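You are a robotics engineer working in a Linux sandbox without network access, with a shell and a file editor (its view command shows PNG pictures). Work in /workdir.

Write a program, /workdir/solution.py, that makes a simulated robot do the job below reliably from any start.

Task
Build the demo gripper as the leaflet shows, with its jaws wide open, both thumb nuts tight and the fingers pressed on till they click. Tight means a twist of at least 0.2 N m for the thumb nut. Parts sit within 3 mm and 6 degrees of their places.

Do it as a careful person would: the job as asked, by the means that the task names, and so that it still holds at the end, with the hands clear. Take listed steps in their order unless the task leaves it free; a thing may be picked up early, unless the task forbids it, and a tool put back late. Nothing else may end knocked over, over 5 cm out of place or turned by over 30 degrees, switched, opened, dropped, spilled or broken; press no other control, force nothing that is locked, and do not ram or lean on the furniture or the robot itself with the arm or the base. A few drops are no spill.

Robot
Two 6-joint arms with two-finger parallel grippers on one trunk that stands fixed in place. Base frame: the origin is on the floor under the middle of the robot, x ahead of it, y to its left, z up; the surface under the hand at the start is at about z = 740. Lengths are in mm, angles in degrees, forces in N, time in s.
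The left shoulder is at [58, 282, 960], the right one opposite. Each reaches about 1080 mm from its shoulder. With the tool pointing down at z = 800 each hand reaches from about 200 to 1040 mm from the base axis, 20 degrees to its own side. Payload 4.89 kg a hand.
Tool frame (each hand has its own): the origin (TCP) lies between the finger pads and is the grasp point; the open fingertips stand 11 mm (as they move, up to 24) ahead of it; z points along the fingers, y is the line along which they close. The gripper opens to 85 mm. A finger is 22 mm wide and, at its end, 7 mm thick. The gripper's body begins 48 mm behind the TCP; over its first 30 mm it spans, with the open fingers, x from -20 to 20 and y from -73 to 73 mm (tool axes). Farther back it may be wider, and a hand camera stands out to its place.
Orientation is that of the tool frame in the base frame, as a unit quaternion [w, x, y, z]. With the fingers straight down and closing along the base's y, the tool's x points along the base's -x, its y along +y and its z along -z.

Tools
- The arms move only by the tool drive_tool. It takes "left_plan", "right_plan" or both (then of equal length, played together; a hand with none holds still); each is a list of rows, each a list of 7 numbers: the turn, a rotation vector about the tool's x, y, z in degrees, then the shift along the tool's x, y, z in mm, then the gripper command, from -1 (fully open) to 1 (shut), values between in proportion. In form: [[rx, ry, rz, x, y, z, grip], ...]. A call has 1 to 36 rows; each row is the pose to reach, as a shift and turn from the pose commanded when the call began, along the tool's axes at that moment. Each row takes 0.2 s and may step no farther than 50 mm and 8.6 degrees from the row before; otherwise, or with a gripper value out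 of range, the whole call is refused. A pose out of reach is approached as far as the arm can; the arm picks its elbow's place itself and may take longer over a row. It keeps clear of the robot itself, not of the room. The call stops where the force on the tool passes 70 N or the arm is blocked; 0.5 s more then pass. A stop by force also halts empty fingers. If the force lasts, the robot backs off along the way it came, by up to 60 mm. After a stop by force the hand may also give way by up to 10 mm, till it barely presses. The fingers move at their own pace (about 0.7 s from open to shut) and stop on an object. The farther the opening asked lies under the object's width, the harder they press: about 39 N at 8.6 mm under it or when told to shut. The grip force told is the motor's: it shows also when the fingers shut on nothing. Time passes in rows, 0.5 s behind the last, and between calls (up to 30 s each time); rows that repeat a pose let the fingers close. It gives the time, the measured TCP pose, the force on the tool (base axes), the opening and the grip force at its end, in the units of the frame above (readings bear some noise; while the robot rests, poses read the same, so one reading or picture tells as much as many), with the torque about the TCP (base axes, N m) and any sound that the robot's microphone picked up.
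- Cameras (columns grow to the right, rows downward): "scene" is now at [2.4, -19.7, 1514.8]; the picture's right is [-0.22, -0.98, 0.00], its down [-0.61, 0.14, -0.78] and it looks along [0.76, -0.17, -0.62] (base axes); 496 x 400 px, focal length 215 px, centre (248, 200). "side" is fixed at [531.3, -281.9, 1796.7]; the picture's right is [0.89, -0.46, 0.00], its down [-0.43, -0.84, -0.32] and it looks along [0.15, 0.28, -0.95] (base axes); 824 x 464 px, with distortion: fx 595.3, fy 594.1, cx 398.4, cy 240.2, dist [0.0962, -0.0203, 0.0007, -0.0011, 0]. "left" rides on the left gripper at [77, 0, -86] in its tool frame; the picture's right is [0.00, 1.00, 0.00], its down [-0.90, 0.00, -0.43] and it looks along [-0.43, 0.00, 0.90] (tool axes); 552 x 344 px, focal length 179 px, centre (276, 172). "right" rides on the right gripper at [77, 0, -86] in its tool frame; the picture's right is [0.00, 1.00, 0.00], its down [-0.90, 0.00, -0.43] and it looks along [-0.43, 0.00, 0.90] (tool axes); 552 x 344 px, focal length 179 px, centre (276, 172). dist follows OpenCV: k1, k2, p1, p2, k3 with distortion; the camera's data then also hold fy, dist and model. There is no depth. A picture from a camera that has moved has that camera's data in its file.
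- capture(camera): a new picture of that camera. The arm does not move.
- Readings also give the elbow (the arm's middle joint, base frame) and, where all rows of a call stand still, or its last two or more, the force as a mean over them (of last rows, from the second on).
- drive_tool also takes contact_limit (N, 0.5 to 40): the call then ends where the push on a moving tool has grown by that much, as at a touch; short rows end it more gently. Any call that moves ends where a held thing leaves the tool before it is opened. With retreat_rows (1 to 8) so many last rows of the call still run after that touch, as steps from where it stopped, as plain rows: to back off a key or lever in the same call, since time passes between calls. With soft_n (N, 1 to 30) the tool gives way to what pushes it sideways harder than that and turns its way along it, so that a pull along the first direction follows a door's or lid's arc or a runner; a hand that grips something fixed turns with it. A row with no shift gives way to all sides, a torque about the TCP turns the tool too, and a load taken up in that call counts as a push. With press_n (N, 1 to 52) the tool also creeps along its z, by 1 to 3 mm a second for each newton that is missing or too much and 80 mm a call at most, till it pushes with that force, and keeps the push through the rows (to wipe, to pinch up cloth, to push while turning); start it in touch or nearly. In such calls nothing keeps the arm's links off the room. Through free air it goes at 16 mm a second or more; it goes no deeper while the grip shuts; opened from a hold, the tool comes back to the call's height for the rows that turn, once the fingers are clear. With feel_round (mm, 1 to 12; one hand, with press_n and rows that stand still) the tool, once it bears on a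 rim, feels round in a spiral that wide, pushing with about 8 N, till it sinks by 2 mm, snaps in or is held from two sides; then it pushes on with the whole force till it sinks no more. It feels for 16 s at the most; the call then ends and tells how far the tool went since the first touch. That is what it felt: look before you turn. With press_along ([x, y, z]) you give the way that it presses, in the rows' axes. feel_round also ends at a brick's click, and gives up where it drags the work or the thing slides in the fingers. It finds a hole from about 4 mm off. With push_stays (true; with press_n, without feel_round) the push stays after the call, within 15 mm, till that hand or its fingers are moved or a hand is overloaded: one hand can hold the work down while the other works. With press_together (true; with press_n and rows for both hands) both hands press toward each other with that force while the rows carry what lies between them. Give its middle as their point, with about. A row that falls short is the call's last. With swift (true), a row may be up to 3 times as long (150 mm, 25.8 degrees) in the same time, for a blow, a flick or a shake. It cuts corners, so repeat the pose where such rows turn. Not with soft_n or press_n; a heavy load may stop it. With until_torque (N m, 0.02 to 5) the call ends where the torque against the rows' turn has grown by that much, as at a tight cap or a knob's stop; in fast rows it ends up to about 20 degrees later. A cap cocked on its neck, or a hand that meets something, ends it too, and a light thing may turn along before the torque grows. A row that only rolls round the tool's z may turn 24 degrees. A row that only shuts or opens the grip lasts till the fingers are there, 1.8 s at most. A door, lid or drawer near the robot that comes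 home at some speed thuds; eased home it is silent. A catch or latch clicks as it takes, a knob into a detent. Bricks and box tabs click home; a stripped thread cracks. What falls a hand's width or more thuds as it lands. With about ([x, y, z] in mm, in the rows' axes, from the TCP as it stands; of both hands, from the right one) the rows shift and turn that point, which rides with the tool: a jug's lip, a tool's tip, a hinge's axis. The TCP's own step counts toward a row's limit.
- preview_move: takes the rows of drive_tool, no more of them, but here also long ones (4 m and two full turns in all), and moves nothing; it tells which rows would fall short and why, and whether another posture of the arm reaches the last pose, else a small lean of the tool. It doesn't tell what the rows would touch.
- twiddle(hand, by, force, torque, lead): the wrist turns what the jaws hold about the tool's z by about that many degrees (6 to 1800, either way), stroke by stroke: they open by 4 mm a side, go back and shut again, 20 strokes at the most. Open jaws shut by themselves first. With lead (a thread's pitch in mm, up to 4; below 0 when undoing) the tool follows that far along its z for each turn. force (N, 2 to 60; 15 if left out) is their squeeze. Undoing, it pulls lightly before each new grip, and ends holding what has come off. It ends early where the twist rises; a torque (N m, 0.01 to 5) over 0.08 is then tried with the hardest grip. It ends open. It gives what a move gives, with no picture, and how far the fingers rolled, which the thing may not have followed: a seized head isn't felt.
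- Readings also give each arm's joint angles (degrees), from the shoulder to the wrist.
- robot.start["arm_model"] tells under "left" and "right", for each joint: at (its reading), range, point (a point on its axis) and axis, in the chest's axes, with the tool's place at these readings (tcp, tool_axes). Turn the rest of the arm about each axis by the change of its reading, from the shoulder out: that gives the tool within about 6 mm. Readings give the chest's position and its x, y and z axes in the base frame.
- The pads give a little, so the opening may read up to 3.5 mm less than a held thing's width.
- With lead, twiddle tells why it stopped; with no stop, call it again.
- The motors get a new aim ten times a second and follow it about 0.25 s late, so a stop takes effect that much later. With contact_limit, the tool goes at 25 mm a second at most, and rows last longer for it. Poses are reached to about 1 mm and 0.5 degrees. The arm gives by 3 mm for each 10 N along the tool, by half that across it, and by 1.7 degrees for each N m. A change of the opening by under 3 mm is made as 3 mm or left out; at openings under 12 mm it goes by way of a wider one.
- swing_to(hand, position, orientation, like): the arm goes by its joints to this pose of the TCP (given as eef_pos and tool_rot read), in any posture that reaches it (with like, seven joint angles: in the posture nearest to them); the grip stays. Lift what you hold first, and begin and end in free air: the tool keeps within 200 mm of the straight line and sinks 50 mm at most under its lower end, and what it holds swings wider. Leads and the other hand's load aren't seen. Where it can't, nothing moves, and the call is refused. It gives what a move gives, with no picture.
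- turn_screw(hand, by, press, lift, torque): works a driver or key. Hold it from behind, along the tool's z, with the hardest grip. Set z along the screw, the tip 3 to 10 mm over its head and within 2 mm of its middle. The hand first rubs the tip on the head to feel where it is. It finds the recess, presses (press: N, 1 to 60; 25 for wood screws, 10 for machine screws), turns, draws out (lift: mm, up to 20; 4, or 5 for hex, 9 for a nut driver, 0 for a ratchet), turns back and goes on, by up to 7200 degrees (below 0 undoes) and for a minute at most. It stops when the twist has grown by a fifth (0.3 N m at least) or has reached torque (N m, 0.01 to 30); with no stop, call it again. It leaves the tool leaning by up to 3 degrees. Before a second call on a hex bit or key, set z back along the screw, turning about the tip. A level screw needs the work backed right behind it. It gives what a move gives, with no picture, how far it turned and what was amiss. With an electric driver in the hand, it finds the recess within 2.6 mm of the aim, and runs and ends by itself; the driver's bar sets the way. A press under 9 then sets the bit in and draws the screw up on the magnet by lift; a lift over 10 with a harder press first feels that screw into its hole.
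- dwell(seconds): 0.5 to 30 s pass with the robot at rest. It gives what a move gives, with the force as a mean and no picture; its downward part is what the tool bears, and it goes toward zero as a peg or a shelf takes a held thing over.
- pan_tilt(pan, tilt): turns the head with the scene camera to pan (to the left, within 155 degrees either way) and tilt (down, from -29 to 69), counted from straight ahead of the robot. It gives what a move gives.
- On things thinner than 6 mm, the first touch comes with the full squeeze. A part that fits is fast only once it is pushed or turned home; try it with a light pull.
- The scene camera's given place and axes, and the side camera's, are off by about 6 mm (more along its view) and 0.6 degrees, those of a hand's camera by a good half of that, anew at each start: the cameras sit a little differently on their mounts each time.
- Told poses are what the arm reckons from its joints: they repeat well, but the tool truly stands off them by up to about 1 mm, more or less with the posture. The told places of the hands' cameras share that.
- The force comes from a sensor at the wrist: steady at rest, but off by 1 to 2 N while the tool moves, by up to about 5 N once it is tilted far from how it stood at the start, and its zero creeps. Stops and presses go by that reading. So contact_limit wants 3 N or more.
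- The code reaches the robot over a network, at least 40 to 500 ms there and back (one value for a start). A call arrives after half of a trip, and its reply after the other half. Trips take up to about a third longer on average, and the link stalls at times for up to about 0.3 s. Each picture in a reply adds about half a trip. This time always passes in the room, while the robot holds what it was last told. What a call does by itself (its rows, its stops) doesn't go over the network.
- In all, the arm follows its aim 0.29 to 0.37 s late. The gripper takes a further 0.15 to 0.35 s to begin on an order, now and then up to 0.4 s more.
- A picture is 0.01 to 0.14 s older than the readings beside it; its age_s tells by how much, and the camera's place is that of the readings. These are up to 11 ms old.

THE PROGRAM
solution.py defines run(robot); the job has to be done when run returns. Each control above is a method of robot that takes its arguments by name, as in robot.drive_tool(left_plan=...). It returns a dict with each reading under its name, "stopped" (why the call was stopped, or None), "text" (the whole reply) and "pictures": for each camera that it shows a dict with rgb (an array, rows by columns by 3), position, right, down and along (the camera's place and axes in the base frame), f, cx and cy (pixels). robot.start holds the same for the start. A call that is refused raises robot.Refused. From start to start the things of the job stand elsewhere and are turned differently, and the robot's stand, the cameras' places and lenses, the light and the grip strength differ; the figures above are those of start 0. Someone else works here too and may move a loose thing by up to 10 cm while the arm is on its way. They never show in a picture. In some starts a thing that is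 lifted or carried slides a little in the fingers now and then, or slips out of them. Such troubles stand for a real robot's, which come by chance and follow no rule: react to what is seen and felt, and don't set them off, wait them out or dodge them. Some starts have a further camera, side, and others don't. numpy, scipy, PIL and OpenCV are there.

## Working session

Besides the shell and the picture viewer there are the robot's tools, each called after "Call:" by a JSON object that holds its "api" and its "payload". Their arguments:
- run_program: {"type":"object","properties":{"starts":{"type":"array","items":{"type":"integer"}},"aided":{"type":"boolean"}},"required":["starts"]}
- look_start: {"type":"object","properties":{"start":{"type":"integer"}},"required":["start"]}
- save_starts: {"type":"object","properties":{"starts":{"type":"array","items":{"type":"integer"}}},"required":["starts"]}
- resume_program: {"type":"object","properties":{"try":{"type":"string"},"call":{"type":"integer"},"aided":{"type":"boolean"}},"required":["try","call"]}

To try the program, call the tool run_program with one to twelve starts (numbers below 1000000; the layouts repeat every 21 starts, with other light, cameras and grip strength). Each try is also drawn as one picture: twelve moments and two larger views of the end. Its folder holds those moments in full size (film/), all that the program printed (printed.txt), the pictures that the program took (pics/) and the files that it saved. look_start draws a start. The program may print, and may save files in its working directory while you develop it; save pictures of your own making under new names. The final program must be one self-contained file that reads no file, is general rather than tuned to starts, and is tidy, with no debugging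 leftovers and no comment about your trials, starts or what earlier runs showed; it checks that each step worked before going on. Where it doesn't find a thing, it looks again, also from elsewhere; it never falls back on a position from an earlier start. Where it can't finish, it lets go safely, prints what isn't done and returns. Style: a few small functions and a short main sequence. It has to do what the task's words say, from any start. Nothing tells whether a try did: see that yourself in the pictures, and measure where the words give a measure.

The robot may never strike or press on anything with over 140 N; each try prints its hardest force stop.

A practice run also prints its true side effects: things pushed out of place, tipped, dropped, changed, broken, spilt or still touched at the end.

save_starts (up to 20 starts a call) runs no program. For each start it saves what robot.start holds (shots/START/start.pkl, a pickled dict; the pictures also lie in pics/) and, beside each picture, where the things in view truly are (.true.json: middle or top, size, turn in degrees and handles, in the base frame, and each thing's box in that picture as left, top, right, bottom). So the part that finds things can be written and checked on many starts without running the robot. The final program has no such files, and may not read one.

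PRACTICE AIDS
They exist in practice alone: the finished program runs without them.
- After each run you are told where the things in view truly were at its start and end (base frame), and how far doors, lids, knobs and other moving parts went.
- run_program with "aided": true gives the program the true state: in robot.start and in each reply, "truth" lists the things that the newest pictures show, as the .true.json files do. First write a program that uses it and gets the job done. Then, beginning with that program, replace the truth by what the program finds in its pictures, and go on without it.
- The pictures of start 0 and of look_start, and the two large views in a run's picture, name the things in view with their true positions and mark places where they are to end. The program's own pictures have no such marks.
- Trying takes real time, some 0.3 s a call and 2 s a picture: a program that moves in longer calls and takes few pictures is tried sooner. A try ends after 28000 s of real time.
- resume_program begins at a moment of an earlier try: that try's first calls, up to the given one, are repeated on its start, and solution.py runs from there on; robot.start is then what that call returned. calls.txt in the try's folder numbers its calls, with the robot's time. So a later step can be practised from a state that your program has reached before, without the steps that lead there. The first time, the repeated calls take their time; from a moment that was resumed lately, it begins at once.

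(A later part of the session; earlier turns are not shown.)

```bash
cd /workdir && cat src/e_bench.py
```

```text
# ---------------------------------------------------------------- what is known about the table

class Bench:
    """The loose parts, the body with what is built on it (posed in its frame), and the outline of the mat."""

    def __init__(self):
        self.loose, self.built, self.body = [], [], None
        self.shaken, self.album = set(), []
        self.mat = np.zeros((0, 2), np.float32)

    @property
    def things(self):
        return self.loose + [self.body] if self.body else self.loose

    @property
    def ceiling(self):
        return max([TABLE + 80] + [thing.cloud[:, 2].max() for thing in self.things]) + 12

    def of(self, kind):
        return [thing for thing in self.things if thing.kind is kind]

    def lacks(self, kind):
        """How many parts of a kind are neither built in nor known to be on the table."""
        return kind.count - sum(thing.kind is kind for thing in self.things + self.built)

    def cloud(self, without=None):
        return np.vstack([np.zeros((0, 3))] + [thing.cloud for thing in self.things if thing is not without])

    def with_moved(self, old, new):
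        """The bench as it would be after a move."""
        other = copy(self)
        other.loose = [new if thing is old else thing for thing in self.loose]
        return other

    def models(self):
        """The parts still to be built in: upright, or in every rest if one of their kind may have fallen."""
        left = [kind for kind in KINDS[1:] if sum(part.kind is kind for part in self.built) < kind.count]
        return [Thing(kind, T) for kind in left for T in (kind.rests if kind in self.shaken else [np.eye(4)])]

    def assembly(self, without=None):
        parts = [Thing(BODY, np.eye(4))] + [part for part in self.built if part is not without]
        return Shape([prism.moved(part.pose) for part in parts for prism in part.shape.prisms], 2)

    def note(self, view):
        """Takes in what a picture shows. Returns the picture's colours and the loose parts in it."""
        colours = Colours(view)
        floor = colours.floor[grow(colours.mat, -3)].astype(np.float32)
        floor = floor[np.linalg.norm(floor - view.camera[:2, 3], axis=1) < 1.3 * (view.camera[2, 3] - TABLE)]
        if len(floor):
            self.mat = cv2.convexHull(np.vstack([self.mat, floor]))[:, 0]
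        self.note_body(colours)
        self.loose = [thing for thing in self.loose if colours.bare(thing) < 0.5]
        seen = find(colours, self.models())
        for thing in seen:
            rivals = [old for old in self.loose if np.linalg.norm(old.middle - thing.middle) < 14]
            if all(thing.quality > 0.7 * old.quality for old in rivals):
                self.loose = [old for old in self.loose if old not in rivals] + [thing]
        return colours, seen

    def note_body(self, colours):
        """Checks the body where it was, and searches the picture for it if it is not there."""
        body, view = self.body, colours.view
        if body and view.share_seen(body.shape, body.pose) > 0.6 and colours.is_near(body.middle):
            self.refit_body(view)
            body.quality *= (1 - colours.bare(body)) ** 2
        if not body or body.quality < 0.5:
            model = Thing(BODY, pose(yaw=yaw_of(body.pose) - 90), 0, body.shape) if body else Thing(BODY, np.eye(4))
            for thing in find(colours, [model]):
                if not self.body or thing.quality > self.body.quality:
                    self.body = thing
        if self.body:
            colours.take(self.body)

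    def refit_body(self, *views):
        """Corrects the body's pose by pictures. Returns whether it is seen where it was."""
        body, options = self.body, dict(spread=self.body.spread(3, 2), reaches=(6, 4, 2.5, 1.5, 1.5))
        T, body.quality = fit(views, body.shape, body.pose, **options)
        if body.quality < 0.5:
            starts = [body.pose @ pose((x, y, 0), yaw) for yaw in (0, -7, 7)
                      for x, y in ((0, 0), (-6, 0), (6, 0), (0, -6), (0, 6))]
            T, body.quality = best_fit(views, body.shape, starts, **options)
        if body.quality > 0.43:
            body.pose = T
        return body.quality > 0.43

    def measure(self, views, part, spread, offsets):
        """Where a built-in part is seen (body's frame) and how well; the search begins at these offsets from its pose."""
        B = self.body.pose
        T, score = best_fit(views, part.shape, [B @ part.pose @ offset for offset in offsets], spread,
                            screens=[(self.assembly(without=part), B)], pivot=B @ part.pose)
        return inv(B) @ T, score

    def margin(self, points):
        """How far within the mat each of these points is."""
        edges = ConvexHull(self.mat).equations
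        return -(points[..., :2] @ edges[:, :2].T + edges[:, 2]).max(-1)

    def free_spots(self, part, hands, keep_off):
        """Places on the mat for a part, best first: near it, far from other things and well within a hand's reach."""
        spots = np.mgrid[500:1100:20, -700:700:20].reshape(2, -1).T
        others = KDTree(np.vstack([self.cloud(without=part)[:, :2], *keep_off]))
        room = np.minimum(others.query(spots)[0], self.margin(spots)) - part.shape.radius
        above = np.array([pose((*spot, TABLE + 150)) @ DOWN for spot in spots])
        slack = np.max([hand.slack(above) for hand in hands], 0)
        cost = np.linalg.norm(spots - part.middle[:2], axis=1) - 2 * np.minimum(slack, 90) - 3 * np.minimum(room, 55)
        return [spots[i] for i in np.argsort(cost) if room[i] > 20 and slack[i] > 20]


# ---------------------------------------------------------------- planning

Move = namedtuple('Move', 'cost hand part grasp width target final', defaults=[False])
PICK_PLAY, RELEASE_PLAY = 14, 8


def stoop(T, width):
    """The cost of leaning the tool as in T (a stack of poses); infinite where the hand would meet the table."""
    lowest = np.minimum(hand_shape(width).lowest(T), hand_shape(width + PICK_PLAY).lowest(T))
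    lean = 180 - tilt_of(T)
    return np.where((lowest > TABLE + 1.2) & (lean < 70) & (abs(T[..., 2, 1]) < 0.45), (lean / 12) ** 2, np.inf)


def strain(hand, T):
    """The cost for the arm of the tool poses T; infinite where it could not take them or lift from there."""
    high = T.copy()
    high[..., 2, 3] = TABLE + 165
    slack, twist = np.minimum(hand.slack(T), hand.slack(high)), abs(hand.twist(T))
    possible = (slack > 8) & (twist < 160) & (hand.wrist(T)[1][..., 2] > TABLE + 80)
    return np.where(possible, twist / 60 + 100 / (abs(slack) + 10), np.inf)


def has_room(hand, T, widths, cloud, margin=1.5):
    """Whether the hand, opened to each of these widths, and the forearm keep off the points of a cloud."""
    joint = hand.wrist(T)[1]
    arm = [apply(T, (0, 0, -242)), *(joint + d * unit(hand.root - joint) for d in (0, 60, 120, 180, 240))]
    near = cloud[np.linalg.norm(cloud - T[:3, 3], axis=1) < 220]
    return (all(hand_shape(width).gap(T, near) > margin for width in widths)
            and all(np.linalg.norm(cloud - point, axis=1).min(initial=99) > 68 + margin for point in arm))


def carrying_path(hand, goal, cloud):
    """Poses that take the held part to a goal, each only as high as it takes to pass well over everything."""
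    load, width, poses = hand.load, hand.job.width, []
    for T in [hand.tool, *hand.between(hand.tool, goal, 25)]:
        T = up(T, max(0, TABLE + 12 - min(hand_shape(width).lowest(T), load.shape.lowest(T @ load.pose))))
        while load.shape.gap(T @ load.pose, cloud) < 12 or not has_room(hand, T, [width], cloud, 10):
            T = up(T, 4)
        poses.append(T)
    heights = maximum_filter1d([T[2, 3] for T in poses], 5)
    return [up(T, z - T[2, 3]) for T, z in zip(poses, heights)]


def plan(bench, hands, part, targets, straight=False):
    """The easiest move of a part to one of the targets, which all have the same side up; None if there is none."""
    options, cloud = [], bench.cloud(without=part)
    if part is bench.body:
        cloud = np.vstack([cloud, part.cloud[part.cloud[:, 2] > TABLE + 66]])
    for hand, (width, G, costs) in product(hands if len(targets) else [], part.kind.grasps):
        keep = tilt_of(G) > (179 if straight else -1)
        G, costs = G[keep], costs[keep]
        costs = costs + stoop(part.pose @ G, width) + stoop(targets[0] @ G, width) + strain(hand, part.pose @ G)
        for i in np.argsort(costs)[:min(np.isfinite(costs).sum(), 150)]:
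            placing = strain(hand, targets @ G[i])
            options.append((costs[i] + placing.min(), hand, G[i], width, placing))
    for cost, hand, grasp, width, placing in sorted(options, key=lambda option: option[0]):
        if np.isfinite(cost) and has_room(hand, part.pose @ grasp, (width, width + PICK_PLAY), cloud):
            for i in np.argsort(placing)[:min(np.isfinite(placing).sum(), 24)]:
                if has_room(hand, targets[i] @ grasp, (width, width + RELEASE_PLAY), cloud):
                    return Move(cost, hand, part, grasp, width, targets[i])
    return None


def reaches_body(hand, B, spare=10):
    """Whether the hand reaches all seats of a body at B with the tool upright."""
    return all(hand.slack(B @ shift(x, y, 175) @ DOWN) > spare for x, y in ((-49, 0), (49, 0), (0, -37), (0, 37)))


def places(bench, hands, part, rest=None, keep_off=()):
    """Poses for a part on the best free spots, in the given rest or else as it lies now."""
    rests = part.kind.rests if rest is None else [rest]
    rest = min((T @ S for T in rests for S in part.kind.symmetries), key=lambda T: tilt_of(T @ inv(part.pose)))
    centred = shift(*-apply(rest, part.shape.middle)[:2]) @ rest
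    builders = [hand for hand in hands if reaches_body(hand, bench.body.pose)] or hands
    return np.array([pose((*spot, TABLE), yaw) @ centred
                     for spot in bench.free_spots(part, builders, keep_off)[:8] for yaw in range(0, 360, 20)])


def plan_progress(bench, hands, part, seat):
    """The move to the seat, or for a fallen part the move that turns it towards upright."""
    kind, turns = part.kind, part.kind.turns_needed(part.pose)
    if not turns:
        move = plan(bench, hands, part, bench.body.pose @ seat @ kind.symmetries, straight=True)
        return move and move._replace(final=True)
    rests = [rest for rest in kind.rests if kind.turns_needed(rest) < turns] + [kind.perch]
    return next(filter(None, (plan(bench, hands, part, places(bench, hands, part, rest)) for rest in rests)), None)


def plan_relay(bench, hands, part, seat):
    """A move that lays the part down somewhere else, so turned that the work on it can go on."""
    kind = part.kind
    rests = [rest for rest in kind.rests if kind.turns_needed(rest) == kind.turns_needed(part.pose)]
    for rest in sorted(rests, key=lambda rest: kind.turn_between(rest, part.pose)):
        targets = places(bench, hands, part, rest)
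        while move := plan(bench, hands, part, targets):
            moved = Thing(kind, move.target)
            if plan_progress(bench.with_moved(part, moved), hands, moved, seat):
                return move
            targets = targets[abs(wrap(yaw_of(targets @ inv(move.target)))) > 30]
    return None


def plan_slide(bench, hands, away_from=()):
    """The shortest slide of the body to within a hand's reach and away from some parts; first, what clears its path."""
    body, best = bench.body, (np.inf,)
    foot = apply(body.pose, [(x, y, 0) for x in np.linspace(-75, 75, 16) for y in np.linspace(-50, 50, 11)])[:, :2]
    clouds = [(part, KDTree(part.cloud[:, :2])) for part in bench.loose]
    for way in sorted(product(range(-260, 261, 10), repeat=2), key=np.linalg.norm):
        target, length = shift(*way) @ body.pose, np.linalg.norm(way)
        if (length < best[0] and all(apart(target, part.pose) > 190 for part in away_from)
                and bench.margin(foot + way).min() > 0 and any(reaches_body(hand, target, 25) for hand in hands)):
            path = np.vstack([foot + t * np.array(way) for t in np.linspace(0, 1, 6)])
            blockers = [part for part, tree in clouds if tree.query(path)[0].min() < min(18, tree.query(foot)[0].min() - 1)]
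            best = min(best, (length + 200 * len(blockers), target, path, blockers), key=lambda option: option[0])
    if np.isinf(best[0]):
        return None
    _, target, path, blockers = best
    if blockers:
        return plan(bench, hands, blockers[0], places(bench, hands, blockers[0], keep_off=[path]))
    return plan(bench, hands, body, target[None])


def plan_clearing(bench, hands, part):
    """A move that takes the nearest neighbour away from a part that cannot be got at."""
    def distance(thing):
        return np.linalg.norm(thing.cloud[:, :2] - part.middle[:2], axis=1).min()

    around = part.middle[:2] + 25 * np.mgrid[-3:4, -3:4].reshape(2, -1).T
    moves = (plan_slide(bench, hands, [part]) if thing is bench.body else
             plan(bench, hands, thing, places(bench, hands, thing, keep_off=[around]))
             for thing in sorted(bench.things, key=distance) if thing is not part and distance(thing) < 110)
    return next((move for move in moves if move and apart(move.part.pose, move.target) > 15), None)


def next_move(bench, hands, part, seat):
    """The next move on a part's way to its seat, or None."""
    if not any(reaches_body(hand, bench.body.pose) for hand in hands):
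        return plan_slide(bench, hands)
    return plan_progress(bench, hands, part, seat) or plan_relay(bench, hands, part, seat) or plan_clearing(bench, hands, part)
```

```bash
cd /workdir && cat src/f_job.py; cat src/z_dev.py src/y_drop.py; cat mk.sh
```

```text
# ---------------------------------------------------------------- the work

# entry: how far above its seat a part first meets the body; near: from where it goes home once let go, turned or pressed
Step = namedtuple('Step', 'name kind seat entry near')
STEPS = [Step('bush', BUSH, shift(z=47), 11.3, 5),
         Step('pinion', PINION, shift(z=49), 9.3, 4),
         Step('first rack', RACK, pose((-49.2, 0, 45)), 14.5, 2.5),
         Step('second rack', RACK, pose((49.2, 0, 45), 180), 14.5, 2.5),
         Step('cover', COVER, shift(z=60), 22, 4),
         Step('first thumb nut', NUT, shift(0, 37.1, 65), 13.2, 8),
         Step('second thumb nut', NUT, shift(0, -37.1, 65), 13.2, 8),
         Step('first finger', FINGER, pose((-49.2, 0, 65.5)), 16.5, 8),
         Step('second finger', FINGER, pose((49.2, 0, 65.5), 180), 16.5, 8)]
PINION_RADIUS, THREAD_LENGTH, STROKE = 12, 5, 100
TIGHT = 0.23  # N m, a little over what is asked for


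class Builder:
    """Both hands at work on the bench."""

    def __init__(self, robot):
        self.robot, self.bench = robot, Bench()
        self.hands = [Hand(robot, side) for side in ('left', 'right')]

    # moving

    def go(self, hand, *goals, **options):
        """Moves a hand. Returns whether a touch that was asked for ended the move."""
        def shortfall():
            return np.linalg.norm(hand.tool[:3, 3] - goals[-1][:3, 3])

        stopped = hand.move(*goals, **options)
        if not stopped and shortfall() > 3:
            stopped = hand.move(goals[-1], **options)
        if hand.load and (hand.width < hand.job.width - 5 or 'left the tool' in (stopped or '')):
            self.lose_load(hand)
        if stopped and 'contact_limit' not in options:
            raise Setback(f'the {hand.side} hand was stopped: {stopped}')
        if not stopped and shortfall() > 6:
            raise Setback(f'the {hand.side} hand fell short of its goal')
        return bool(stopped)

    def lose_load(self, hand):
        kind, below = hand.load.kind, apply(hand.tool, hand.load.middle)[:2]
        hand.load = None
        self.bench.shaken.add(kind)
        self.bench.loose.append(Thing(kind, pose((*below, TABLE))))
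        raise Setback(f'the {kind.name} slipped out of the {hand.side} hand')

    def raised(self, T):
        """The tool pose T, lifted till an empty hand passes over everything."""
        return up(T, max(0, self.bench.ceiling - hand_shape(20).lowest(T)))

    def travel(self, hand, goal):
        """Takes an empty hand over everything to a goal, once the other hand is out of the way."""
        for other in self.hands:
            if other is not hand and apart(other.tool, other.park) > 20:
                self.go(other, self.raised(other.tool), other.park)
        self.go(hand, self.raised(hand.tool), self.raised(goal), goal)

    def carry(self, hand, target):
        """Takes the held part to a little above a target pose. Returns a picture from there."""
        self.go(hand, *carrying_path(hand, target @ inv(hand.load.pose), self.bench.cloud()))
        view = hand.look()
        if not hand.refit_load(view):
            raise Setback(f'the {hand.load.kind.name} has slid too far between the pads')
        return view

    def nearest_hand(self, point):
        """The hand that reaches a point best; the one at work is kept if it reaches it well."""
        above = pose((*point[:2], TABLE + 150)) @ DOWN
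        return max(self.hands, key=lambda hand: min(hand.slack(above), 40) + (apart(hand.tool, hand.park) > 20))

    # looking

    def look_at(self, hand, point, turn=0):
        hand.aim_jaws(85)
        self.travel(hand, self.raised(hand.lookout(point, turn)))
        return hand.look()

    def survey(self, kinds, least=0):
        """Looks over the table from one place after another, till all parts of these kinds are known."""
        stations = [(hand, pose((760, y * hand.sign, 930), -90 * hand.sign) @ DOWN)
                    for hand in self.hands for y in (400, 220, 40)]
        stations += [(hand, hand.lookout((x, y * hand.sign, TABLE + 80))) for hand in self.hands[::-1]
                     for x, y in ((700, 100), (900, 100), (900, 400), (700, 400))]
        for count, (hand, T) in enumerate(stations):
            if count >= least and all(self.bench.lacks(kind) <= 0 for kind in kinds):
                return
            hand.aim_jaws(85)
            self.travel(hand, T)
            view = hand.look()
            if hand.mount is MOUNT:
                hand.mount = mount_from_pads(view)
            self.bench.note(view)

    def calibrate(self, hand):
        """Finds the camera's mount more closely, from three looks at a large part."""
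        thing = max(self.bench.of(BODY) + self.bench.of(COVER), key=lambda thing: min(hand.slack(thing.pose @ DOWN), -60))
        views = [self.look_at(hand, thing.middle, turn) for turn in (-90, 0, 90)]
        T, _ = fit(views, thing.shape, thing.pose, thing.spread(4, 3, rise_by=2), (8, 5, 3, 2))
        mount, T, score = mount_from_views(views, thing.shape, T)
        if score < 0.45 or abs(T[2, 3] - TABLE) > 4:
            hand.mount = MOUNT
            raise Setback(f'the {hand.side} camera does not see the {thing.kind.name} where it should')
        hand.mount, thing.pose = mount, up(T, TABLE - T[2, 3])
        hand.bias[2] += TABLE - T[2, 3]

    def prepare(self):
        self.survey(KINDS, least=6)
        if not self.bench.body:
            raise Setback('the body was not found')
        for hand in self.hands[::-1]:
            self.calibrate(hand)
        self.look_round()

    def locate(self, kind):
        """A loose part of this kind, just seen from close by."""
        bench = self.bench
        for _ in range(6):
            if not bench.of(kind):
                self.survey([kind])
            if not bench.of(kind):
                break
            guess = max(bench.of(kind), key=lambda thing: thing.quality)
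            guess.quality, hand = 0, self.nearest_hand(guess.middle)
            _, seen = bench.note(self.look_at(hand, guess.middle))
            bench.loose = [thing for thing in bench.loose if thing is not guess]
            for part in seen:
                if part.kind is kind and np.linalg.norm(part.middle - guess.middle) < 30:
                    if kind not in bench.shaken or self.examine(hand, part):
                        return part
                elif part.kind is kind and part.quality > 0.4 and not bench.of(kind):
                    bench.loose.append(part)
        bench.shaken.add(kind)
        raise Setback(f'no {kind.name} was found')

    def examine(self, hand, part):
        """Tells from three sides how a part lies that may have fallen over. Returns whether it could."""
        sightings = []
        for turn in -90, 0, 90:
            colours = Colours(self.look_at(hand, part.middle, turn))
            for other in self.bench.things:
                if other is not part:
                    colours.take(other)
            outline = grow(colours.view.silhouette(part.shape, part.pose), 3)
            blobs = [blob for colour in part.kind.colours.split() for blob, _ in colours.blobs(colour) if blob[outline].any()]
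            if blobs:
                sightings.append((colours, np.any(blobs, 0)))
        best = explain(sightings, [Thing(part.kind, rest) for rest in part.kind.rests])
        if best and best.quality > 0.25:
            part.pose, part.quality = best.pose, best.quality
            return True
        return False

    # handling

    def pick(self, move):
        """Looks at the part once more from just before it, then takes hold of it."""
        hand, part, grasp = move.hand, move.part, move.grasp
        nearest = apply(inv(grasp), part.shape.corners)[:, 2].min()
        before = grasp @ shift(z=min(-45, nearest - fingertip(move.width) - 6))
        hand.aim_jaws(move.width + PICK_PLAY)
        self.travel(hand, part.pose @ before)
        view = hand.look()
        others = [(thing.shape, thing.pose) for thing in self.bench.things if thing is not part]
        T, score = fit([view], part.shape, part.pose, part.spread(3, 3), (6, 4, 2.5, 1.5, 1.5), others)
        if score < 0.35 or Colours(view).bare(Thing(part.kind, T, shape=part.shape)) > 0.3:
            raise Setback(f'the {part.kind.name} is no longer where it was seen')
        part.pose = T
        self.go(hand, T @ before)
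        if self.go(hand, T @ grasp, step=5, contact_limit=8) and np.linalg.norm((hand.tool - T @ grasp)[:3, 3]) > 2.5:
            raise Setback(f'the hand met something on its way to the {part.kind.name}')
        hand.shut()
        if abs(hand.width - move.width) > 3:
            self.bench.shaken.add(part.kind)
            raise Setback(f'the {part.kind.name} is not between the pads as it should be')
        if part is not self.bench.body:
            view = hand.look()
            part.pose, _ = fit([view], part.shape, T, part.spread(1.5, 2), screens=others)
            self.bench.loose.remove(part)
            hand.load = Thing(part.kind, inv(view.tool) @ part.pose)
            hand.job, hand.held_width, hand.heard = move, hand.width, ''

    def let_go(self, hand):
        hand.load = None
        hand.open(hand.width + RELEASE_PLAY)
        self.go(hand, self.raised(hand.tool))

    def set_down(self, hand, target):
        """Lays the held part on the mat, by touch."""
        self.carry(hand, target)
        goal = target @ inv(hand.load.pose)
        self.go(hand, up(goal, max(10, hand.tool[2, 3] - goal[2, 3])), up(goal, 10))
        self.go(hand, up(goal, -1.5), step=2, contact_limit=5)
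        self.bench.loose.append(Thing(hand.load.kind, target))
        self.let_go(hand)

    def put_back(self, hand):
        """Lays down a part that may hang anyhow from the pads: over everything, then straight down by touch."""
        kind, spot = hand.load.kind, hand.job.part.pose if hand.job.final else hand.job.target
        goal = spot @ hand.job.grasp
        self.go(hand, *(up(self.raised(T), 1.5 * kind.shape.radius) for T in (hand.tool, goal)))
        self.go(hand, goal, step=4, contact_limit=4)
        self.bench.shaken.add(kind)
        self.bench.loose.append(Thing(kind, spot))
        self.let_go(hand)

    def slide_body(self, move):
        self.go(move.hand, move.target @ move.grasp, step=8)
        self.bench.body.pose = move.target
        self.let_go(move.hand)
        self.check_body()
        self.look_round()

    def check_body(self):
        """Makes sure of the body's place, searching for it if it has been moved."""
        body = self.bench.body
        self.bench.note(self.look_at(self.nearest_hand(body.middle), body.middle))
        if self.bench.body is body and body.quality < 0.4:
            self.survey([], least=6)

    # building

    def install(self, step):
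        """Brings a part to its seat, by way of other places where it has to be."""
        for _ in range(10):
            move = next_move(self.bench, self.hands, self.locate(step.kind), step.seat)
            if not move:
                break
            self.pick(move)
            if move.final:
                return self.mount(move.hand, step)
            if move.part is self.bench.body:
                self.slide_body(move)
            else:
                self.set_down(move.hand, move.target)
        raise Setback(f'the {step.kind.name} cannot be got at')

    def mount(self, hand, step):
        """Carries the held part over its seat, lowers it, makes it fast and lets go."""
        bench = self.bench
        seat = inv(bench.body.pose) @ hand.job.target
        entrance = step.seat @ shift(self.inward_of(step)) @ inv(step.seat) @ seat
        for _ in range(3):
            self.follow_body(self.carry(hand, bench.body.pose @ entrance))
            goal = bench.body.pose @ entrance @ inv(hand.load.pose)
            self.go(hand, up(goal, max(step.entry + 8, hand.tool[2, 3] - goal[2, 3])), up(goal, step.entry + 8), step=15)
            if self.lower(hand, goal, step) and (step.kind is not FINGER or self.press_on(hand)):
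                break
        else:
            raise Setback(f'the {step.name} does not go on')
        outward = (bench.body.pose @ seat @ inv(hand.load.pose) - hand.tool)[:2, 3]
        if step.kind in (RACK, FINGER) and np.linalg.norm(outward) > 1.2:
            self.go(hand, shift(*outward) @ hand.tool, step=1)
        bench.built.append(Thing(step.kind, up(step.seat, THREAD_LENGTH) if step.kind is NUT else seat))
        bench.body.shape = bench.assembly()
        self.let_go(hand)
        self.confirm(bench.built[-1])

    def follow_body(self, *views):
        if not self.bench.refit_body(*views):
            raise Setback('the body is not where it was seen')

    def inward_of(self, step):
        """How far inward from its outer end the first rack meshes with the pinion's teeth."""
        last = self.bench.built[-1] if self.bench.built else None
        if step.kind is not RACK or last.kind is not PINION:
            return 0
        turn = wrap(yaw_of(last.pose), 30)
        return max(0, PINION_RADIUS * np.radians(turn + 30 * (turn < -4.5)))

    def lower(self, hand, goal, step):
        """Lowers the held part by touch, feeling round if it stands on a rim. Returns whether it got near its seat."""
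        def height():
            return hand.tool[2, 3] - goal[2, 3]

        for _ in range(3):
            before = height()
            if not self.go(hand, up(goal, -1.5), step=1.5, contact_limit=6) or height() < step.near:
                return True
            if before - height() < 0.7:
                break
        if height() > step.entry + 4:
            raise Setback(f'the {step.name} meets something too high above its seat')
        hand.drive([hand.tool] * 6, press_n=8, feel_round=3)
        return height() < step.near and apart(hand.tool, goal) < 5

    def press_on(self, hand):
        """Presses a finger on. Returns whether it clicked."""
        for force in 30, 45:
            if 'snap' not in hand.heard:
                hand.drive([hand.tool] * 10, press_n=force)
        return 'snap' in hand.heard

    def look_round(self):
        """Pictures of the body from four sides, which are kept to compare later ones with."""
        body = self.bench.body
        hand = self.nearest_hand(body.middle)
        views = [self.look_at(hand, body.middle, turn) for turn in (-135, -45, 45, 135)]
        self.follow_body(*views)
        self.bench.album = [(view, inv(body.pose) @ view.tool) for view in views]
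        return views

    def confirm(self, part):
        """Checks by eye that a part sits where it should."""
        offsets = [pose(yaw=a) for a in (0, -10, 10)] if part.kind is PINION else [shift(z=z) for z in (0, 3, 6)]
        T, score = self.bench.measure(self.look_round(), part, part.spread(1, 4, 2, 2), offsets)
        error = inv(part.pose) @ T
        if score < 0.42 or np.linalg.norm(error[:3, 3]) > 2.5 or tilt_of(error) > 5:
            print(f'The {part.kind.name} does not seem to sit in its place: {score:.2f}.')
        if part.kind is PINION:
            part.pose = part.pose @ pose(yaw=yaw_of(error))

    def tighten(self, step):
        """Runs a nut down its stud, in strokes that keep clear of the cover's knob, and twists it tight."""
        bench = self.bench
        nut = min((part for part in bench.built if part.kind is NUT), key=lambda part: apart(part.pose, step.seat))
        hand = self.nearest_hand(apply(bench.body.pose, step.seat[:3, 3]))
        middles = [step.seat @ pose((0, 0, 7.5), yaw) @ DOWN @ shift(z=-fingertip(25)) for yaw in (90, -90)]
        grasp = min(middles, key=lambda G: abs(hand.twist(bench.body.pose @ G))) @ pose(yaw=-STROKE / 2)
        hand.aim_jaws(25 + RELEASE_PLAY)
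        self.travel(hand, up(bench.body.pose @ grasp, 22))
        free_strokes = (self.look_at_nut(hand, nut) - step.seat[2, 3]) * 360 / STROKE
        start, resists = bench.body.pose @ grasp, False
        self.go(hand, up(start, 22))
        if self.go(hand, start, step=3, contact_limit=8):
            raise Setback(f'the hand met something on its way to the {step.name}')
        for stroke in range(40):
            resists, torque = self.twist_nut(hand, firmly=resists or stroke >= free_strokes, slowly=resists)
            if self.look_at_nut(hand, nut) < step.seat[2, 3] + 2 and torque > TIGHT:
                return self.look_round()
            drift = inv(start) @ bench.body.pose @ grasp
            if np.linalg.norm(drift[:3, 3]) > 2 or abs(yaw_of(drift)) > 2:
                start = start @ drift
            self.go(hand, start)
        raise Setback(f'the {step.name} does not get tight')

    def look_at_nut(self, hand, nut):
        """Follows the body and a nut on its stud by a picture. Returns the nut's height."""
        view = hand.look()
        self.follow_body(view)
        nut.pose, _ = self.bench.measure([view], nut, [0, 0, 2, 0, 0, 0], [shift(z=z) for z in (0, -2.5, 2.5)])
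        self.bench.body.shape = self.bench.assembly()
        return nut.pose[2, 3]

    def twist_nut(self, hand, firmly, slowly):
        """One stroke on the nut between the jaws: a quick one till it resists, or a slow one with the torque read at rest.

        Returns whether the nut resists, and the highest torque read.
        """
        zero, torque, stopped = hand.torque, 0.0, None
        hand.shut(0 if firmly else 20)
        if abs(hand.width - 25) > 3:
            raise Setback('the nut is not between the pads as it should be')
        if slowly:
            for _ in range(16):
                hand.drive([hand.tool @ pose(yaw=3)])
                torque = max(torque, hand.torque - zero)
                if torque > 1.35 * TIGHT:
                    break
        else:
            stopped = hand.drive([hand.tool @ pose(yaw=a) for a in np.linspace(0, STROKE, 16)[1:]], until_torque=0.17)
        hand.open(25 + RELEASE_PLAY)
        return bool(stopped) or torque > 0.1, torque

    # getting over setbacks

    def empty_hands(self):
        for hand in self.hands:
            if hand.load:
                self.put_back(hand)
            elif hand.grip > 0.45:
                self.let_go(hand)

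    def persist(self, job, *arguments):
        """Does a job, trying again after setbacks. Returns whether it was done."""
        for attempt in range(5):
            try:
                if attempt:
                    self.empty_hands()
                    if self.bench.body:
                        self.check_body()
                job(*arguments)
                return True
            except (Setback, self.robot.Refused) as why:
                print('Setback:', why)
        return False

    def withdraw(self):
        self.empty_hands()
        for hand in self.hands:
            self.go(hand, self.raised(hand.tool), hand.park)


def run(robot):
    builder = Builder(robot)
    jobs = [('finding the parts', builder.prepare)]
    for step in STEPS:
        jobs.append(('fitting the ' + step.name, builder.install, step))
        if step.kind is NUT:
            jobs.append(('tightening the ' + step.name, builder.tighten, step))
    while jobs and builder.persist(*jobs[0][1:]):
        jobs.pop(0)
    builder.persist(builder.withdraw)
    print('Not done: ' + ', '.join(job[0] for job in jobs) if jobs else 'The gripper is built.')


import pickle as _pk, time as _time, traceback as _tb
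np.set_printoptions(precision=2, suppress=True, linewidth=200)
_views, _log, _st = [], [], dict(depth=0, t=0.0, truth=None, calls=0)
def P(T): return f"[{T[0,3]:.1f} {T[1,3]:.1f} {T[2,3]:.1f}] r{turn_of(T).round(1)}"
def L(*a): _log.append(f"{_st['t']:6.1f} #{_st['calls']:<3d} " + '  ' * _st['depth'] + ' '.join(map(str, a)))
def _s(x):
    if isinstance(x, Hand): return x.side
    if isinstance(x, Thing): return f"<{x.kind.name} {P(x.pose)} q{x.quality:.2f}>"
    if isinstance(x, Kind): return x.name
    if isinstance(x, Step): return x.name
    if isinstance(x, Move): return f"Move({x.hand.side} {_s(x.part)} w{x.width} lean {180-tilt_of(x.part.pose@x.grasp):.0f}/{180-tilt_of(x.target@x.grasp):.0f} twist {x.hand.twist(x.part.pose@x.grasp):.0f}/{x.hand.twist(x.target@x.grasp):.0f} G{P(x.grasp)} -> {P(x.target)} {x.final})"
    if isinstance(x, View): return f"view{x.n}"
    if isinstance(x, np.ndarray) and x.shape == (4, 4): return P(x)
    if isinstance(x, (list, tuple)): return '(' + ', '.join(map(_s, x)) + ')' if len(x) < 12 else '(...)'
    if isinstance(x, float): return f"{x:.2f}"
    if isinstance(x, np.ndarray): return str(x)
    if isinstance(x, (Bench, Builder, Colours, Shape)) or callable(x): return '.'
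    return str(x)
def _trace(owner, name, after=None, args=True):
    f = owner[name] if isinstance(owner, dict) else getattr(owner, name)
    def g(*a, **k):
        L(name, *(map(_s, a) if args else ())); _st['depth'] += 1; t0 = _time.process_time()
        try:
            r = f(*a, **k)
            if r is not None or after: L('->', _s(r) if r is not None else '', after(*a) if after else '', f'({_time.process_time()-t0:.1f}s)' if _time.process_time()-t0 > 3 else '')
            return r
        except Setback as e:
            if not getattr(e, 'told', 0): L('!! SETBACK', e); e.told = 1
            raise
        finally: _st['depth'] -= 1
    if isinstance(owner, dict): owner[name] = g
    else: setattr(owner, name, g)
for _n in 'survey locate examine pick set_down put_back look_round slide_body check_body install mount press_on confirm tighten empty_hands withdraw'.split(): _trace(Builder, _n)
_trace(Builder, 'calibrate', lambda b, h: P(inv(MOUNT) @ h.mount))
_trace(Builder, 'twist_nut')
_trace(Builder, 'lower', lambda b, h, goal, step: P(inv(goal) @ h.tool))
_trace(Hand, 'refit_load', lambda h, v: f"{P(h.job.grasp @ h.load.pose)} w{h.width}")
_trace(Bench, 'refit_body', lambda b, *v: _s(b.body))
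_trace(Bench, 'measure', args=False); _trace(Bench, 'note', args=False)
_trace(globals(), 'next_move', args=False); _trace(globals(), 'mount_from_pads', args=False); _trace(globals(), 'mount_from_views', args=False)
_fit0 = fit
def fit(views, shape, T, *a, **k):
    r = _fit0(views, shape, T, *a, **k)
    import sys
    if sys._getframe(1).f_code.co_name == 'pick': L('prefit', P(inv(T) @ r[0]), round(r[1], 2))
    return r
_N = {'gripper body': 'body', 'flanged bush': 'bush', 'pinion gear': 'pinion', 'jaw rack': 'rack', 'gripper cover': 'cover', 'thumb nut': 'nut', 'gripper finger': 'finger'}
class _Robot:
    def __init__(s, r): s._r, s.start, s.Refused = r, r.start, r.Refused
    def __getattr__(s, name):
        def call(**k):
            o = getattr(s._r, name)(**k); _st['calls'] += 1; _st['t'] = o.get('time', _st['t']); _st['truth'] = o.get('truth'); _st['text'] = o.get('text', '')
            if name != 'capture':
                side = k.get('hand') or ('left' if 'left_plan' in k else 'right')
                opts = {a: b for a, b in k.items() if not a.endswith('_plan') and a != 'hand'}
                ex = {a: b for a, b in o.items() if not a.startswith(('left', 'right', 'chest', 'head')) and a not in ('text', 'pictures', 'time', 'truth', 'stopped')}
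                _st['after'] = 3 if 'press_n' in k else _st.get('after', 0) - 1
                if _st['after'] > 0 or abs(k.get(side + '_plan', [[0] * 7])[0][2] - 3) < 1e-6 or o['stopped'] or ex or opts or len(k.get(side + '_plan', ())) <= 2 and k[side + '_plan'][0][:6] == [0] * 6:
                    L(' .', name[:5], side[0], opts, 'at', o[side + '_eef_pos'], 'F', o[side + '_contact_force'], 'M', o[side + '_torque'], 'w', o[side + '_grip_width'], 'g', o[side + '_grasp_force'], str(o['stopped'] or '')[:110], ex or '')
                if 'feel_round' in k: L('   ', o['text'][-300:].replace('\n', ' | '))
            else: _st['pic'] = o['pictures'][k['camera']]
            return o
        return call
_look0 = Hand.look
def _look(self):
    v = _look0(self); v.n = len(_views); pic = dict(_st['pic']); pic['rgb'] = cv2.imencode('.png', np.asarray(pic['rgb']))[1]
    _views.append(dict(pic=pic, side=self.side, width=self.width, mount=self.mount, bias=self.bias.copy(), body=_st['b'].bench.body and _st['b'].bench.body.pose, built=[(p.kind.name, p.pose) for p in _st['b'].bench.built], time=_st['t'], truth=_st['truth'], load=self.load and (self.load.kind.name, self.load.pose), tag=''))
    odd = [f"{_N[t['name']]} {t['centre']} y{t['yaw']} t{t['tilt']}" for t in _st['truth'] or [] if t['name'] in _N and (t['tilt'] > 2 or self.load and _N[t['name']] == self.load.kind.name)]
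    if self.load and _st['truth']:
        c = [t for t in _st['truth'] if _N.get(t['name']) == self.load.kind.name]
        if c: odd.append('INHAND ' + str(min((apply(inv(v.tool), t['centre']) - self.load.middle for t in c), key=np.linalg.norm).round(1)))
    L(f'look view{v.n}', self.side[0], P(v.tool), 'TRUE' if odd else '', *odd)
    return v
Hand.look = _look
_go0 = Builder.go
def _go(self, hand, *goals, **k):
    try: return _go0(self, hand, *goals, **k)
    except Setback as e:
        if 'short' in str(e): L('SHORT', P(hand.tool), 'goal', P(goals[-1]), 'slack', hand.slack(goals[-1]), 'twist', hand.twist(goals[-1]), _st['text'][:900].replace('\n', ' | '))
        raise
Builder.go = _go
_init0 = Builder.__init__
def _init(self, robot): _st['b'] = self; _init0(self, robot)
Builder.__init__ = _init
_lose0 = Builder.lose_load
def _lose(self, hand):
    kind = hand.load.kind
    try: _lose0(self, hand)
    except Setback:
        d = apart(hand.tool, self.bench.body.pose)
        print('DROP', kind.name, 'after', round(_st['t'] - _st.get('tp', 0), 1), 'tool z', round(hand.tool[2, 3]), 'from body', round(d))
        raise
Builder.lose_load = _lose
_pick0 = Builder.pick
def _pick(self, move): _pick0(self, move); _st['tp'] = _st['t']; _st['picks'] = _st.get('picks', 0) + 1
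Builder.pick = _pick
_run0 = run
def run(robot):
    try:
        _run0(_Robot(robot))
    except BaseException:
        L(_tb.format_exc()); raise
    finally:
        print('robot time', _st['t'], 'calls', _st['calls'], 'picks', _st.get('picks'), 'cpu', round(_time.process_time()))
        _pk.dump(_views, open('views.pkl', 'wb')); open('log.txt', 'w').write('\n'.join(_log) + '\n')

# dev: drop parts on purpose near the body and record pictures
import random as _rnd
_carry0 = Builder.carry
def _carry(self, hand, target):
    if 'k' not in _st:
        _rnd.seed(int(np.asarray(self.robot.start['pictures']['left']['rgb']).sum())); _st['k'] = _rnd.choice([0, 1, 2, 3, 4, 5, 6, 7, 8, 1, 3]); _st['n'] = 0
        print('drop step', _st['k'])
    if not hand.job.final or len(self.bench.built) != _st['k']: return _carry0(self, hand, target)
    goal = target @ inv(hand.load.pose); path = carrying_path(hand, goal, self.bench.cloud()); kind = hand.load.kind
    poses = [T for A, B in zip((hand.tool, *path), path) for T in hand.between(A, B, 40)]
    d = _rnd.uniform(0, 55); i = next(i for i, T in enumerate(poses) if apart(T, goal) <= d + 1e-6)
    poses[i] = shift(_rnd.uniform(-4, 4), _rnd.uniform(-4, 4)) @ poses[i]
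    hand.move(*poses[:i + 1]); hand.open(hand.width + 6); hand.load = None
    B = self.bench.body.pose; first = len(_views)
    for view, T in self.bench.album:
        view.hand.aim_jaws(85); self.travel(view.hand, B @ T); view.hand.look(); _views[-1]['tag'] = ('drop', kind.name, view.n)
    c = {tuple(t['centre']): t for v in _views[first:] for t in v['truth'] if _N.get(t['name']) == kind.name}
    c = [(apply(inv(B), t['centre']).round().tolist(), t['tilt']) for t in c.values()]
    print('dropped', kind.name, round(d), c); _st['n'] += 1
    known = [apply(p.pose, p.shape.middle) for p in self.bench.built if p.kind is kind]
    on = [x for x, t in c if abs(x[0]) < 85 and abs(x[1]) < 60 and all(np.linalg.norm(x - m) > 4 for m in known)]
    if on or _st['n'] > 3: raise _Done
    hand.load = Thing(kind, np.eye(4)); self.lose_load(hand)
class _Done(Exception): pass
Builder.carry = _carry
Builder.tighten = lambda self, step: None
_run1 = run
def run(robot):
    try: _run1(robot)
    except _Done: pass
#!/bin/bash
cd /workdir; cat src/a_geo.py src/b_vis.py src/c_find.py src/d_hand.py src/e_bench.py src/f_job.py "$@" > solution.py; python3 -c "import runpy; runpy.run_path('solution.py')"; wc -l solution.py
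```

```bash
cd /workdir && ./mk.sh src/z_dev.py && cat lg.sh nuts2.py base.py ld.py sv.py ed.py
```

```text
1538 solution.py
#!/bin/bash
grep -v ' \. drive . {} .*"[lr].* joints allow[^}]*}$' runs/$1/log.txt | sed 's/{"[lr].* joints allow[^]]*]//; s/stopped in row \([0-9]*\) ([a-z]* hand): the force on the tool changed.*/TOUCH\1/; s/  */ /g' | grep -v 'note$\|refit_body\|refit_load\|next_move$\|pick \.\|measure$\|inward_of'
import sys,re,glob,pickle,numpy as np
for d in sorted(glob.glob(f'runs/{sys.argv[1]}*')):
  V=pickle.load(open(d+'/views.pkl','rb'))
  L=open(d+'/log.txt').read().split('\n'); on=False
  for l in L:
    if 'tighten .' in l and not on: on=True; Y=[];T=[0];g=''
    if on and ('install .' in l or 'withdraw' in l):
        on=False; Y=np.array(Y); dd=-((np.diff(Y)+180)%360-180); print(d[5:],'g',g,'total',dd.sum(),'first',dd[:2],'last',dd[-5:],'peak',max(T))
    if on:
        m=re.search(r'look view(\d+) . \[(\S+) (\S+)',l)
        if m:
            t=V[int(m.group(1))]['truth']; n=[x for x in t if x['name']=='thumb nut' and x['centre'][2]>800]; b=[x for x in t if x['name']=='gripper body']
            n=[x for x in n if np.hypot(x['centre'][0]-float(m.group(2)),x['centre'][1]-float(m.group(3)))<20]
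            if n and b: Y.append(n[0]['yaw']-b[0]['yaw'])
        if 'until_torque' in l: g=re.search(r' g (\S+)',l).group(1)
        elif '. drive' in l and '{}' in l and ' w 2' in l: T.append(float(re.search(r'M \[.*?, .*?, (.*?)\]',l).group(1)))
import runpy,pickle,cv2,numpy as np,types,sys
from ld import *
def load(*files):
    ns={}
    exec(compile(''.join(open(f).read() for f in files),'cat','exec'),ns); return ns
class FH:
    def __init__(s,d,mount=None): s.mount=d['mount'] if mount is None else mount; s.width=d['width']; s.side=d['side']; s.bias=d.get('bias',np.zeros(3))
np.set_printoptions(precision=2,suppress=True,linewidth=200)
import pickle,glob,cv2,numpy as np
def views(run):
    V=pickle.load(open(f'runs/{run}/views.pkl','rb'))
    for v in V:
        if v['pic']['rgb'].ndim<3: v['pic']['rgb']=cv2.imdecode(v['pic']['rgb'],1)
    return V
def bgr(v): return np.ascontiguousarray(v['pic']['rgb'][...,::-1])
def sheet(ims,out,cols,sc=1,names=None):
    ims=[cv2.resize(i,None,fx=sc,fy=sc,interpolation=cv2.INTER_CUBIC) if sc!=1 else i.copy() for i in ims]
    if names:
        for i,n in zip(ims,names): cv2.putText(i,str(n),(3,14),0,0.5,(0,255,255),1)
    h=max(i.shape[0] for i in ims); w=max(i.shape[1] for i in ims)
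    ims=[cv2.copyMakeBorder(i,0,h-i.shape[0],0,w-i.shape[1],0) for i in ims]
    while len(ims)%cols: ims.append(np.zeros_like(ims[0]))
    cv2.imwrite(out,np.vstack([np.hstack(ims[i:i+cols]) for i in range(0,len(ims),cols)]))
import sys
from ld import *
V=views(sys.argv[1]); idx=[int(a) for a in sys.argv[2].split(',')]; crop=len(sys.argv)>3
ims=[bgr(V[i]) for i in idx]
if crop: ims=[i[40:260,146:406] for i in ims]
sheet(ims,'v/s.png',3 if crop else 2,2 if crop else 1.3,idx)
def sub(f,a,b):
    f='src/'+f; s=open(f).read(); assert s.count(a)==1,(f,a,s.count(a)); open(f,'w').write(s.replace(a,b))
def between(f,a,b,new):
    f='src/'+f; s=open(f).read(); i=s.index(a); j=s.index(b,i) if b else len(s); open(f,'w').write(s[:i]+new+s[j:])
```

Call:
{"api": "run_program", "payload": {"starts": [69,70,71,72,73,74], "aided": true}}

```text
start 69: the program ran to its end; ended at 1637 s after 601 calls; force stops 0; side effects: none; picture: runs/016_start69/film.png
truly, at the start (base frame, mm): gripper body middle [719.0, -350.0, 779.0], turned -140.0 degrees; flanged bush middle [849.0, -182.0, 746.0], turned 4.0 degrees; pinion gear middle [780.0, 167.0, 745.0], turned -80.0 degrees; jaw rack middle [774.0, 314.0, 759.0], turned 123.0 degrees; jaw rack middle [962.0, -35.0, 759.0], turned 105.0 degrees; gripper cover middle [922.0, 159.0, 750.0], turned -139.0 degrees; thumb nut middle [760.0, 30.0, 747.0], turned -144.0 degrees; gripper finger middle [901.0, 51.0, 771.0], turned 103.0 degrees; thumb nut middle [832.0, -10.0, 747.0], turned -145.0 degrees; gripper finger middle [792.0, -163.0, 771.0], turned 96.0 degrees
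truly, at the end (base frame, mm): gripper body middle [720.0, -348.0, 779.0], turned -143.0 degrees; flanged bush middle [720.0, -348.0, 792.0], turned -4.0 degrees; pinion gear middle [720.0, -348.0, 793.0], turned -142.0 degrees; jaw rack middle [735.0, -328.0, 802.0], turned -143.0 degrees; jaw rack middle [706.0, -368.0, 802.0], turned 37.0 degrees; gripper cover middle [720.0, -348.0, 809.0], turned -142.0 degrees; thumb nut middle [742.0, -378.0, 812.0], turned 154.0 degrees; gripper finger middle [758.0, -320.0, 836.0], turned -143.0 degrees; thumb nut middle [697.0, -319.0, 812.0], turned 169.0 degrees; gripper finger middle [683.0, -377.0, 836.0], turned 38.0 degrees
Setback: the rack is no longer where it was seen
The gripper is built.
robot time 1636.6 calls 601 picks 14 cpu 131

start 70: the program ran to its end; ended at 1325 s after 578 calls; force stops 0; side effects: none; picture: runs/016_start70/film.png
truly, at the start (base frame, mm): gripper body middle [779.0, -72.0, 779.0], turned 153.0 degrees; flanged bush middle [771.0, -236.0, 746.0], turned -40.0 degrees; pinion gear middle [691.0, 297.0, 745.0], turned -142.0 degrees; jaw rack middle [824.0, 63.0, 759.0], turned -84.0 degrees; jaw rack middle [664.0, 220.0, 759.0], turned 136.0 degrees; gripper cover middle [909.0, 200.0, 750.0], turned -178.0 degrees; thumb nut middle [775.0, 138.0, 747.0], turned 142.0 degrees; gripper finger middle [902.0, -56.0, 771.0], turned 125.0 degrees; thumb nut middle [618.0, -135.0, 747.0], turned 48.0 degrees; gripper finger middle [821.0, -229.0, 771.0], turned -19.0 degrees
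truly, at the end (base frame, mm): gripper body middle [718.0, -102.0, 779.0], turned 152.0 degrees; flanged bush middle [718.0, -102.0, 792.0], turned -25.0 degrees; pinion gear middle [718.0, -102.0, 793.0], turned -115.0 degrees; jaw rack middle [694.0, -97.0, 802.0], turned -28.0 degrees; jaw rack middle [741.0, -107.0, 802.0], turned 151.0 degrees; gripper cover middle [717.0, -103.0, 809.0], turned 151.0 degrees; thumb nut middle [700.0, -135.0, 812.0], turned 57.0 degrees; gripper finger middle [676.0, -80.0, 836.0], turned -29.0 degrees; thumb nut middle [735.0, -70.0, 812.0], turned 26.0 degrees; gripper finger middle [758.0, -125.0, 836.0], turned 151.0 degrees
The gripper is built.
robot time 1324.8 calls 578 picks 11 cpu 125

start 71: the program ran to its end; ended at 1353 s after 574 calls; force stops 0; side effects: none; picture: runs/016_start71/film.png
truly, at the start (base frame, mm): gripper body middle [839.0, 90.0, 779.0], turned -84.0 degrees; flanged bush middle [934.0, 185.0, 746.0], turned 171.0 degrees; pinion gear middle [747.0, 331.0, 745.0], turned -144.0 degrees; jaw rack middle [690.0, 290.0, 759.0], turned -84.0 degrees; jaw rack middle [712.0, 185.0, 759.0], turned 10.0 degrees; gripper cover middle [902.0, 338.0, 750.0], turned -3.0 degrees; thumb nut middle [905.0, -153.0, 747.0], turned 91.0 degrees; gripper finger middle [841.0, -59.0, 771.0], turned -95.0 degrees; thumb nut middle [949.0, 52.0, 747.0], turned -4.0 degrees; gripper finger middle [884.0, -228.0, 771.0], turned -66.0 degrees
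truly, at the end (base frame, mm): gripper body middle [838.0, 90.0, 779.0], turned -84.0 degrees; flanged bush middle [838.0, 90.0, 792.0], turned 160.0 degrees; pinion gear middle [838.0, 90.0, 793.0], turned -144.0 degrees; jaw rack middle [848.0, 67.0, 802.0], turned 96.0 degrees; jaw rack middle [829.0, 113.0, 802.0], turned -85.0 degrees; gripper cover middle [839.0, 91.0, 809.0], turned -84.0 degrees; thumb nut middle [801.0, 86.0, 812.0], turned 72.0 degrees; gripper finger middle [843.0, 43.0, 836.0], turned 95.0 degrees; thumb nut middle [875.0, 94.0, 812.0], turned 5.0 degrees; gripper finger middle [834.0, 137.0, 836.0], turned -84.0 degrees
The gripper is built.
robot time 1353.3 calls 574 picks 13 cpu 123

start 72: the program ran to its end; ended at 1359 s after 557 calls; force stops 0; side effects: none; picture: runs/016_start72/film.png
truly, at the start (base frame, mm): gripper body middle [683.0, -253.0, 779.0], turned -59.0 degrees; flanged bush middle [654.0, -108.0, 746.0], turned 81.0 degrees; pinion gear middle [697.0, 168.0, 745.0], turned 28.0 degrees; jaw rack middle [800.0, 149.0, 759.0], turned -157.0 degrees; jaw rack middle [877.0, 2.0, 759.0], turned -126.0 degrees; gripper cover middle [803.0, 317.0, 750.0], turned -47.0 degrees; thumb nut middle [801.0, -160.0, 747.0], turned 172.0 degrees; gripper finger middle [862.0, -67.0, 771.0], turned -177.0 degrees; thumb nut middle [838.0, -265.0, 747.0], turned -11.0 degrees; gripper finger middle [896.0, -339.0, 771.0], turned -155.0 degrees
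truly, at the end (base frame, mm): gripper body middle [679.0, -253.0, 779.0], turned -62.0 degrees; flanged bush middle [679.0, -253.0, 792.0], turned 64.0 degrees; pinion gear middle [679.0, -253.0, 793.0], turned -2.0 degrees; jaw rack middle [662.0, -235.0, 802.0], turned -63.0 degrees; jaw rack middle [697.0, -271.0, 802.0], turned 118.0 degrees; gripper cover middle [680.0, -253.0, 809.0], turned -62.0 degrees; thumb nut middle [712.0, -236.0, 812.0], turned 136.0 degrees; gripper finger middle [702.0, -295.0, 836.0], turned 118.0 degrees; thumb nut middle [646.0, -271.0, 812.0], turned -63.0 degrees; gripper finger middle [658.0, -211.0, 836.0], turned -63.0 degrees
The gripper is built.
robot time 1358.9 calls 557 picks 11 cpu 124

start 73: the program ran to its end; ended at 1311 s after 555 calls; force stops 0; side effects: none; picture: runs/016_start73/film.png
truly, at the start (base frame, mm): gripper body middle [861.0, -19.0, 779.0], turned -105.0 degrees; flanged bush middle [686.0, -192.0, 746.0], turned -39.0 degrees; pinion gear middle [664.0, 77.0, 745.0], turned 108.0 degrees; jaw rack middle [714.0, 151.0, 759.0], turned -103.0 degrees; jaw rack middle [737.0, 45.0, 759.0], turned 78.0 degrees; gripper cover middle [852.0, 237.0, 750.0], turned -104.0 degrees; thumb nut middle [820.0, -177.0, 747.0], turned -112.0 degrees; gripper finger middle [795.0, -417.0, 771.0], turned -29.0 degrees; thumb nut middle [791.0, -341.0, 747.0], turned -132.0 degrees; gripper finger middle [698.0, -280.0, 771.0], turned 144.0 degrees
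truly, at the end (base frame, mm): gripper body middle [813.0, -36.0, 779.0], turned -107.0 degrees; flanged bush middle [813.0, -36.0, 792.0], turned -55.0 degrees; pinion gear middle [813.0, -36.0, 793.0], turned 102.0 degrees; jaw rack middle [813.0, -61.0, 802.0], turned 73.0 degrees; jaw rack middle [813.0, -11.0, 802.0], turned -107.0 degrees; gripper cover middle [813.0, -36.0, 809.0], turned -107.0 degrees; thumb nut middle [848.0, -47.0, 812.0], turned -147.0 degrees; gripper finger middle [827.0, 9.0, 836.0], turned -107.0 degrees; thumb nut middle [777.0, -25.0, 812.0], turned -125.0 degrees; gripper finger middle [799.0, -81.0, 836.0], turned 72.0 degrees
The gripper is built.
robot time 1310.9 calls 555 picks 10 cpu 124

start 74: the program ran to its end; ended at 1221 s after 533 calls; force stops 0; side effects: none; picture: runs/016_start74/film.png
truly, at the start (base frame, mm): gripper body middle [725.0, 32.0, 779.0], turned 151.0 degrees; flanged bush middle [732.0, 351.0, 746.0], turned 49.0 degrees; pinion gear middle [801.0, 221.0, 745.0], turned -41.0 degrees; jaw rack middle [649.0, 278.0, 759.0], turned -79.0 degrees; jaw rack middle [650.0, 162.0, 759.0], turned -13.0 degrees; gripper cover middle [843.0, 363.0, 750.0], turned -60.0 degrees; thumb nut middle [782.0, 160.0, 747.0], turned 150.0 degrees; gripper finger middle [597.0, 97.0, 771.0], turned 137.0 degrees; thumb nut middle [691.0, -197.0, 747.0], turned 99.0 degrees; gripper finger middle [911.0, 108.0, 771.0], turned -98.0 degrees
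truly, at the end (base frame, mm): gripper body middle [724.0, 32.0, 779.0], turned 151.0 degrees; flanged bush middle [724.0, 32.0, 792.0], turned 32.0 degrees; pinion gear middle [724.0, 32.0, 793.0], turned -28.0 degrees; jaw rack middle [749.0, 26.0, 802.0], turned 151.0 degrees; jaw rack middle [700.0, 37.0, 802.0], turned -29.0 degrees; gripper cover middle [724.0, 32.0, 809.0], turned -29.0 degrees; thumb nut middle [742.0, 64.0, 812.0], turned 158.0 degrees; gripper finger middle [766.0, 9.0, 836.0], turned 150.0 degrees; thumb nut middle [706.0, 0.0, 812.0], turned 77.0 degrees; gripper finger middle [683.0, 55.0, 836.0], turned -30.0 degrees
The gripper is built.
robot time 1220.5 calls 533 picks 10 cpu 119
```

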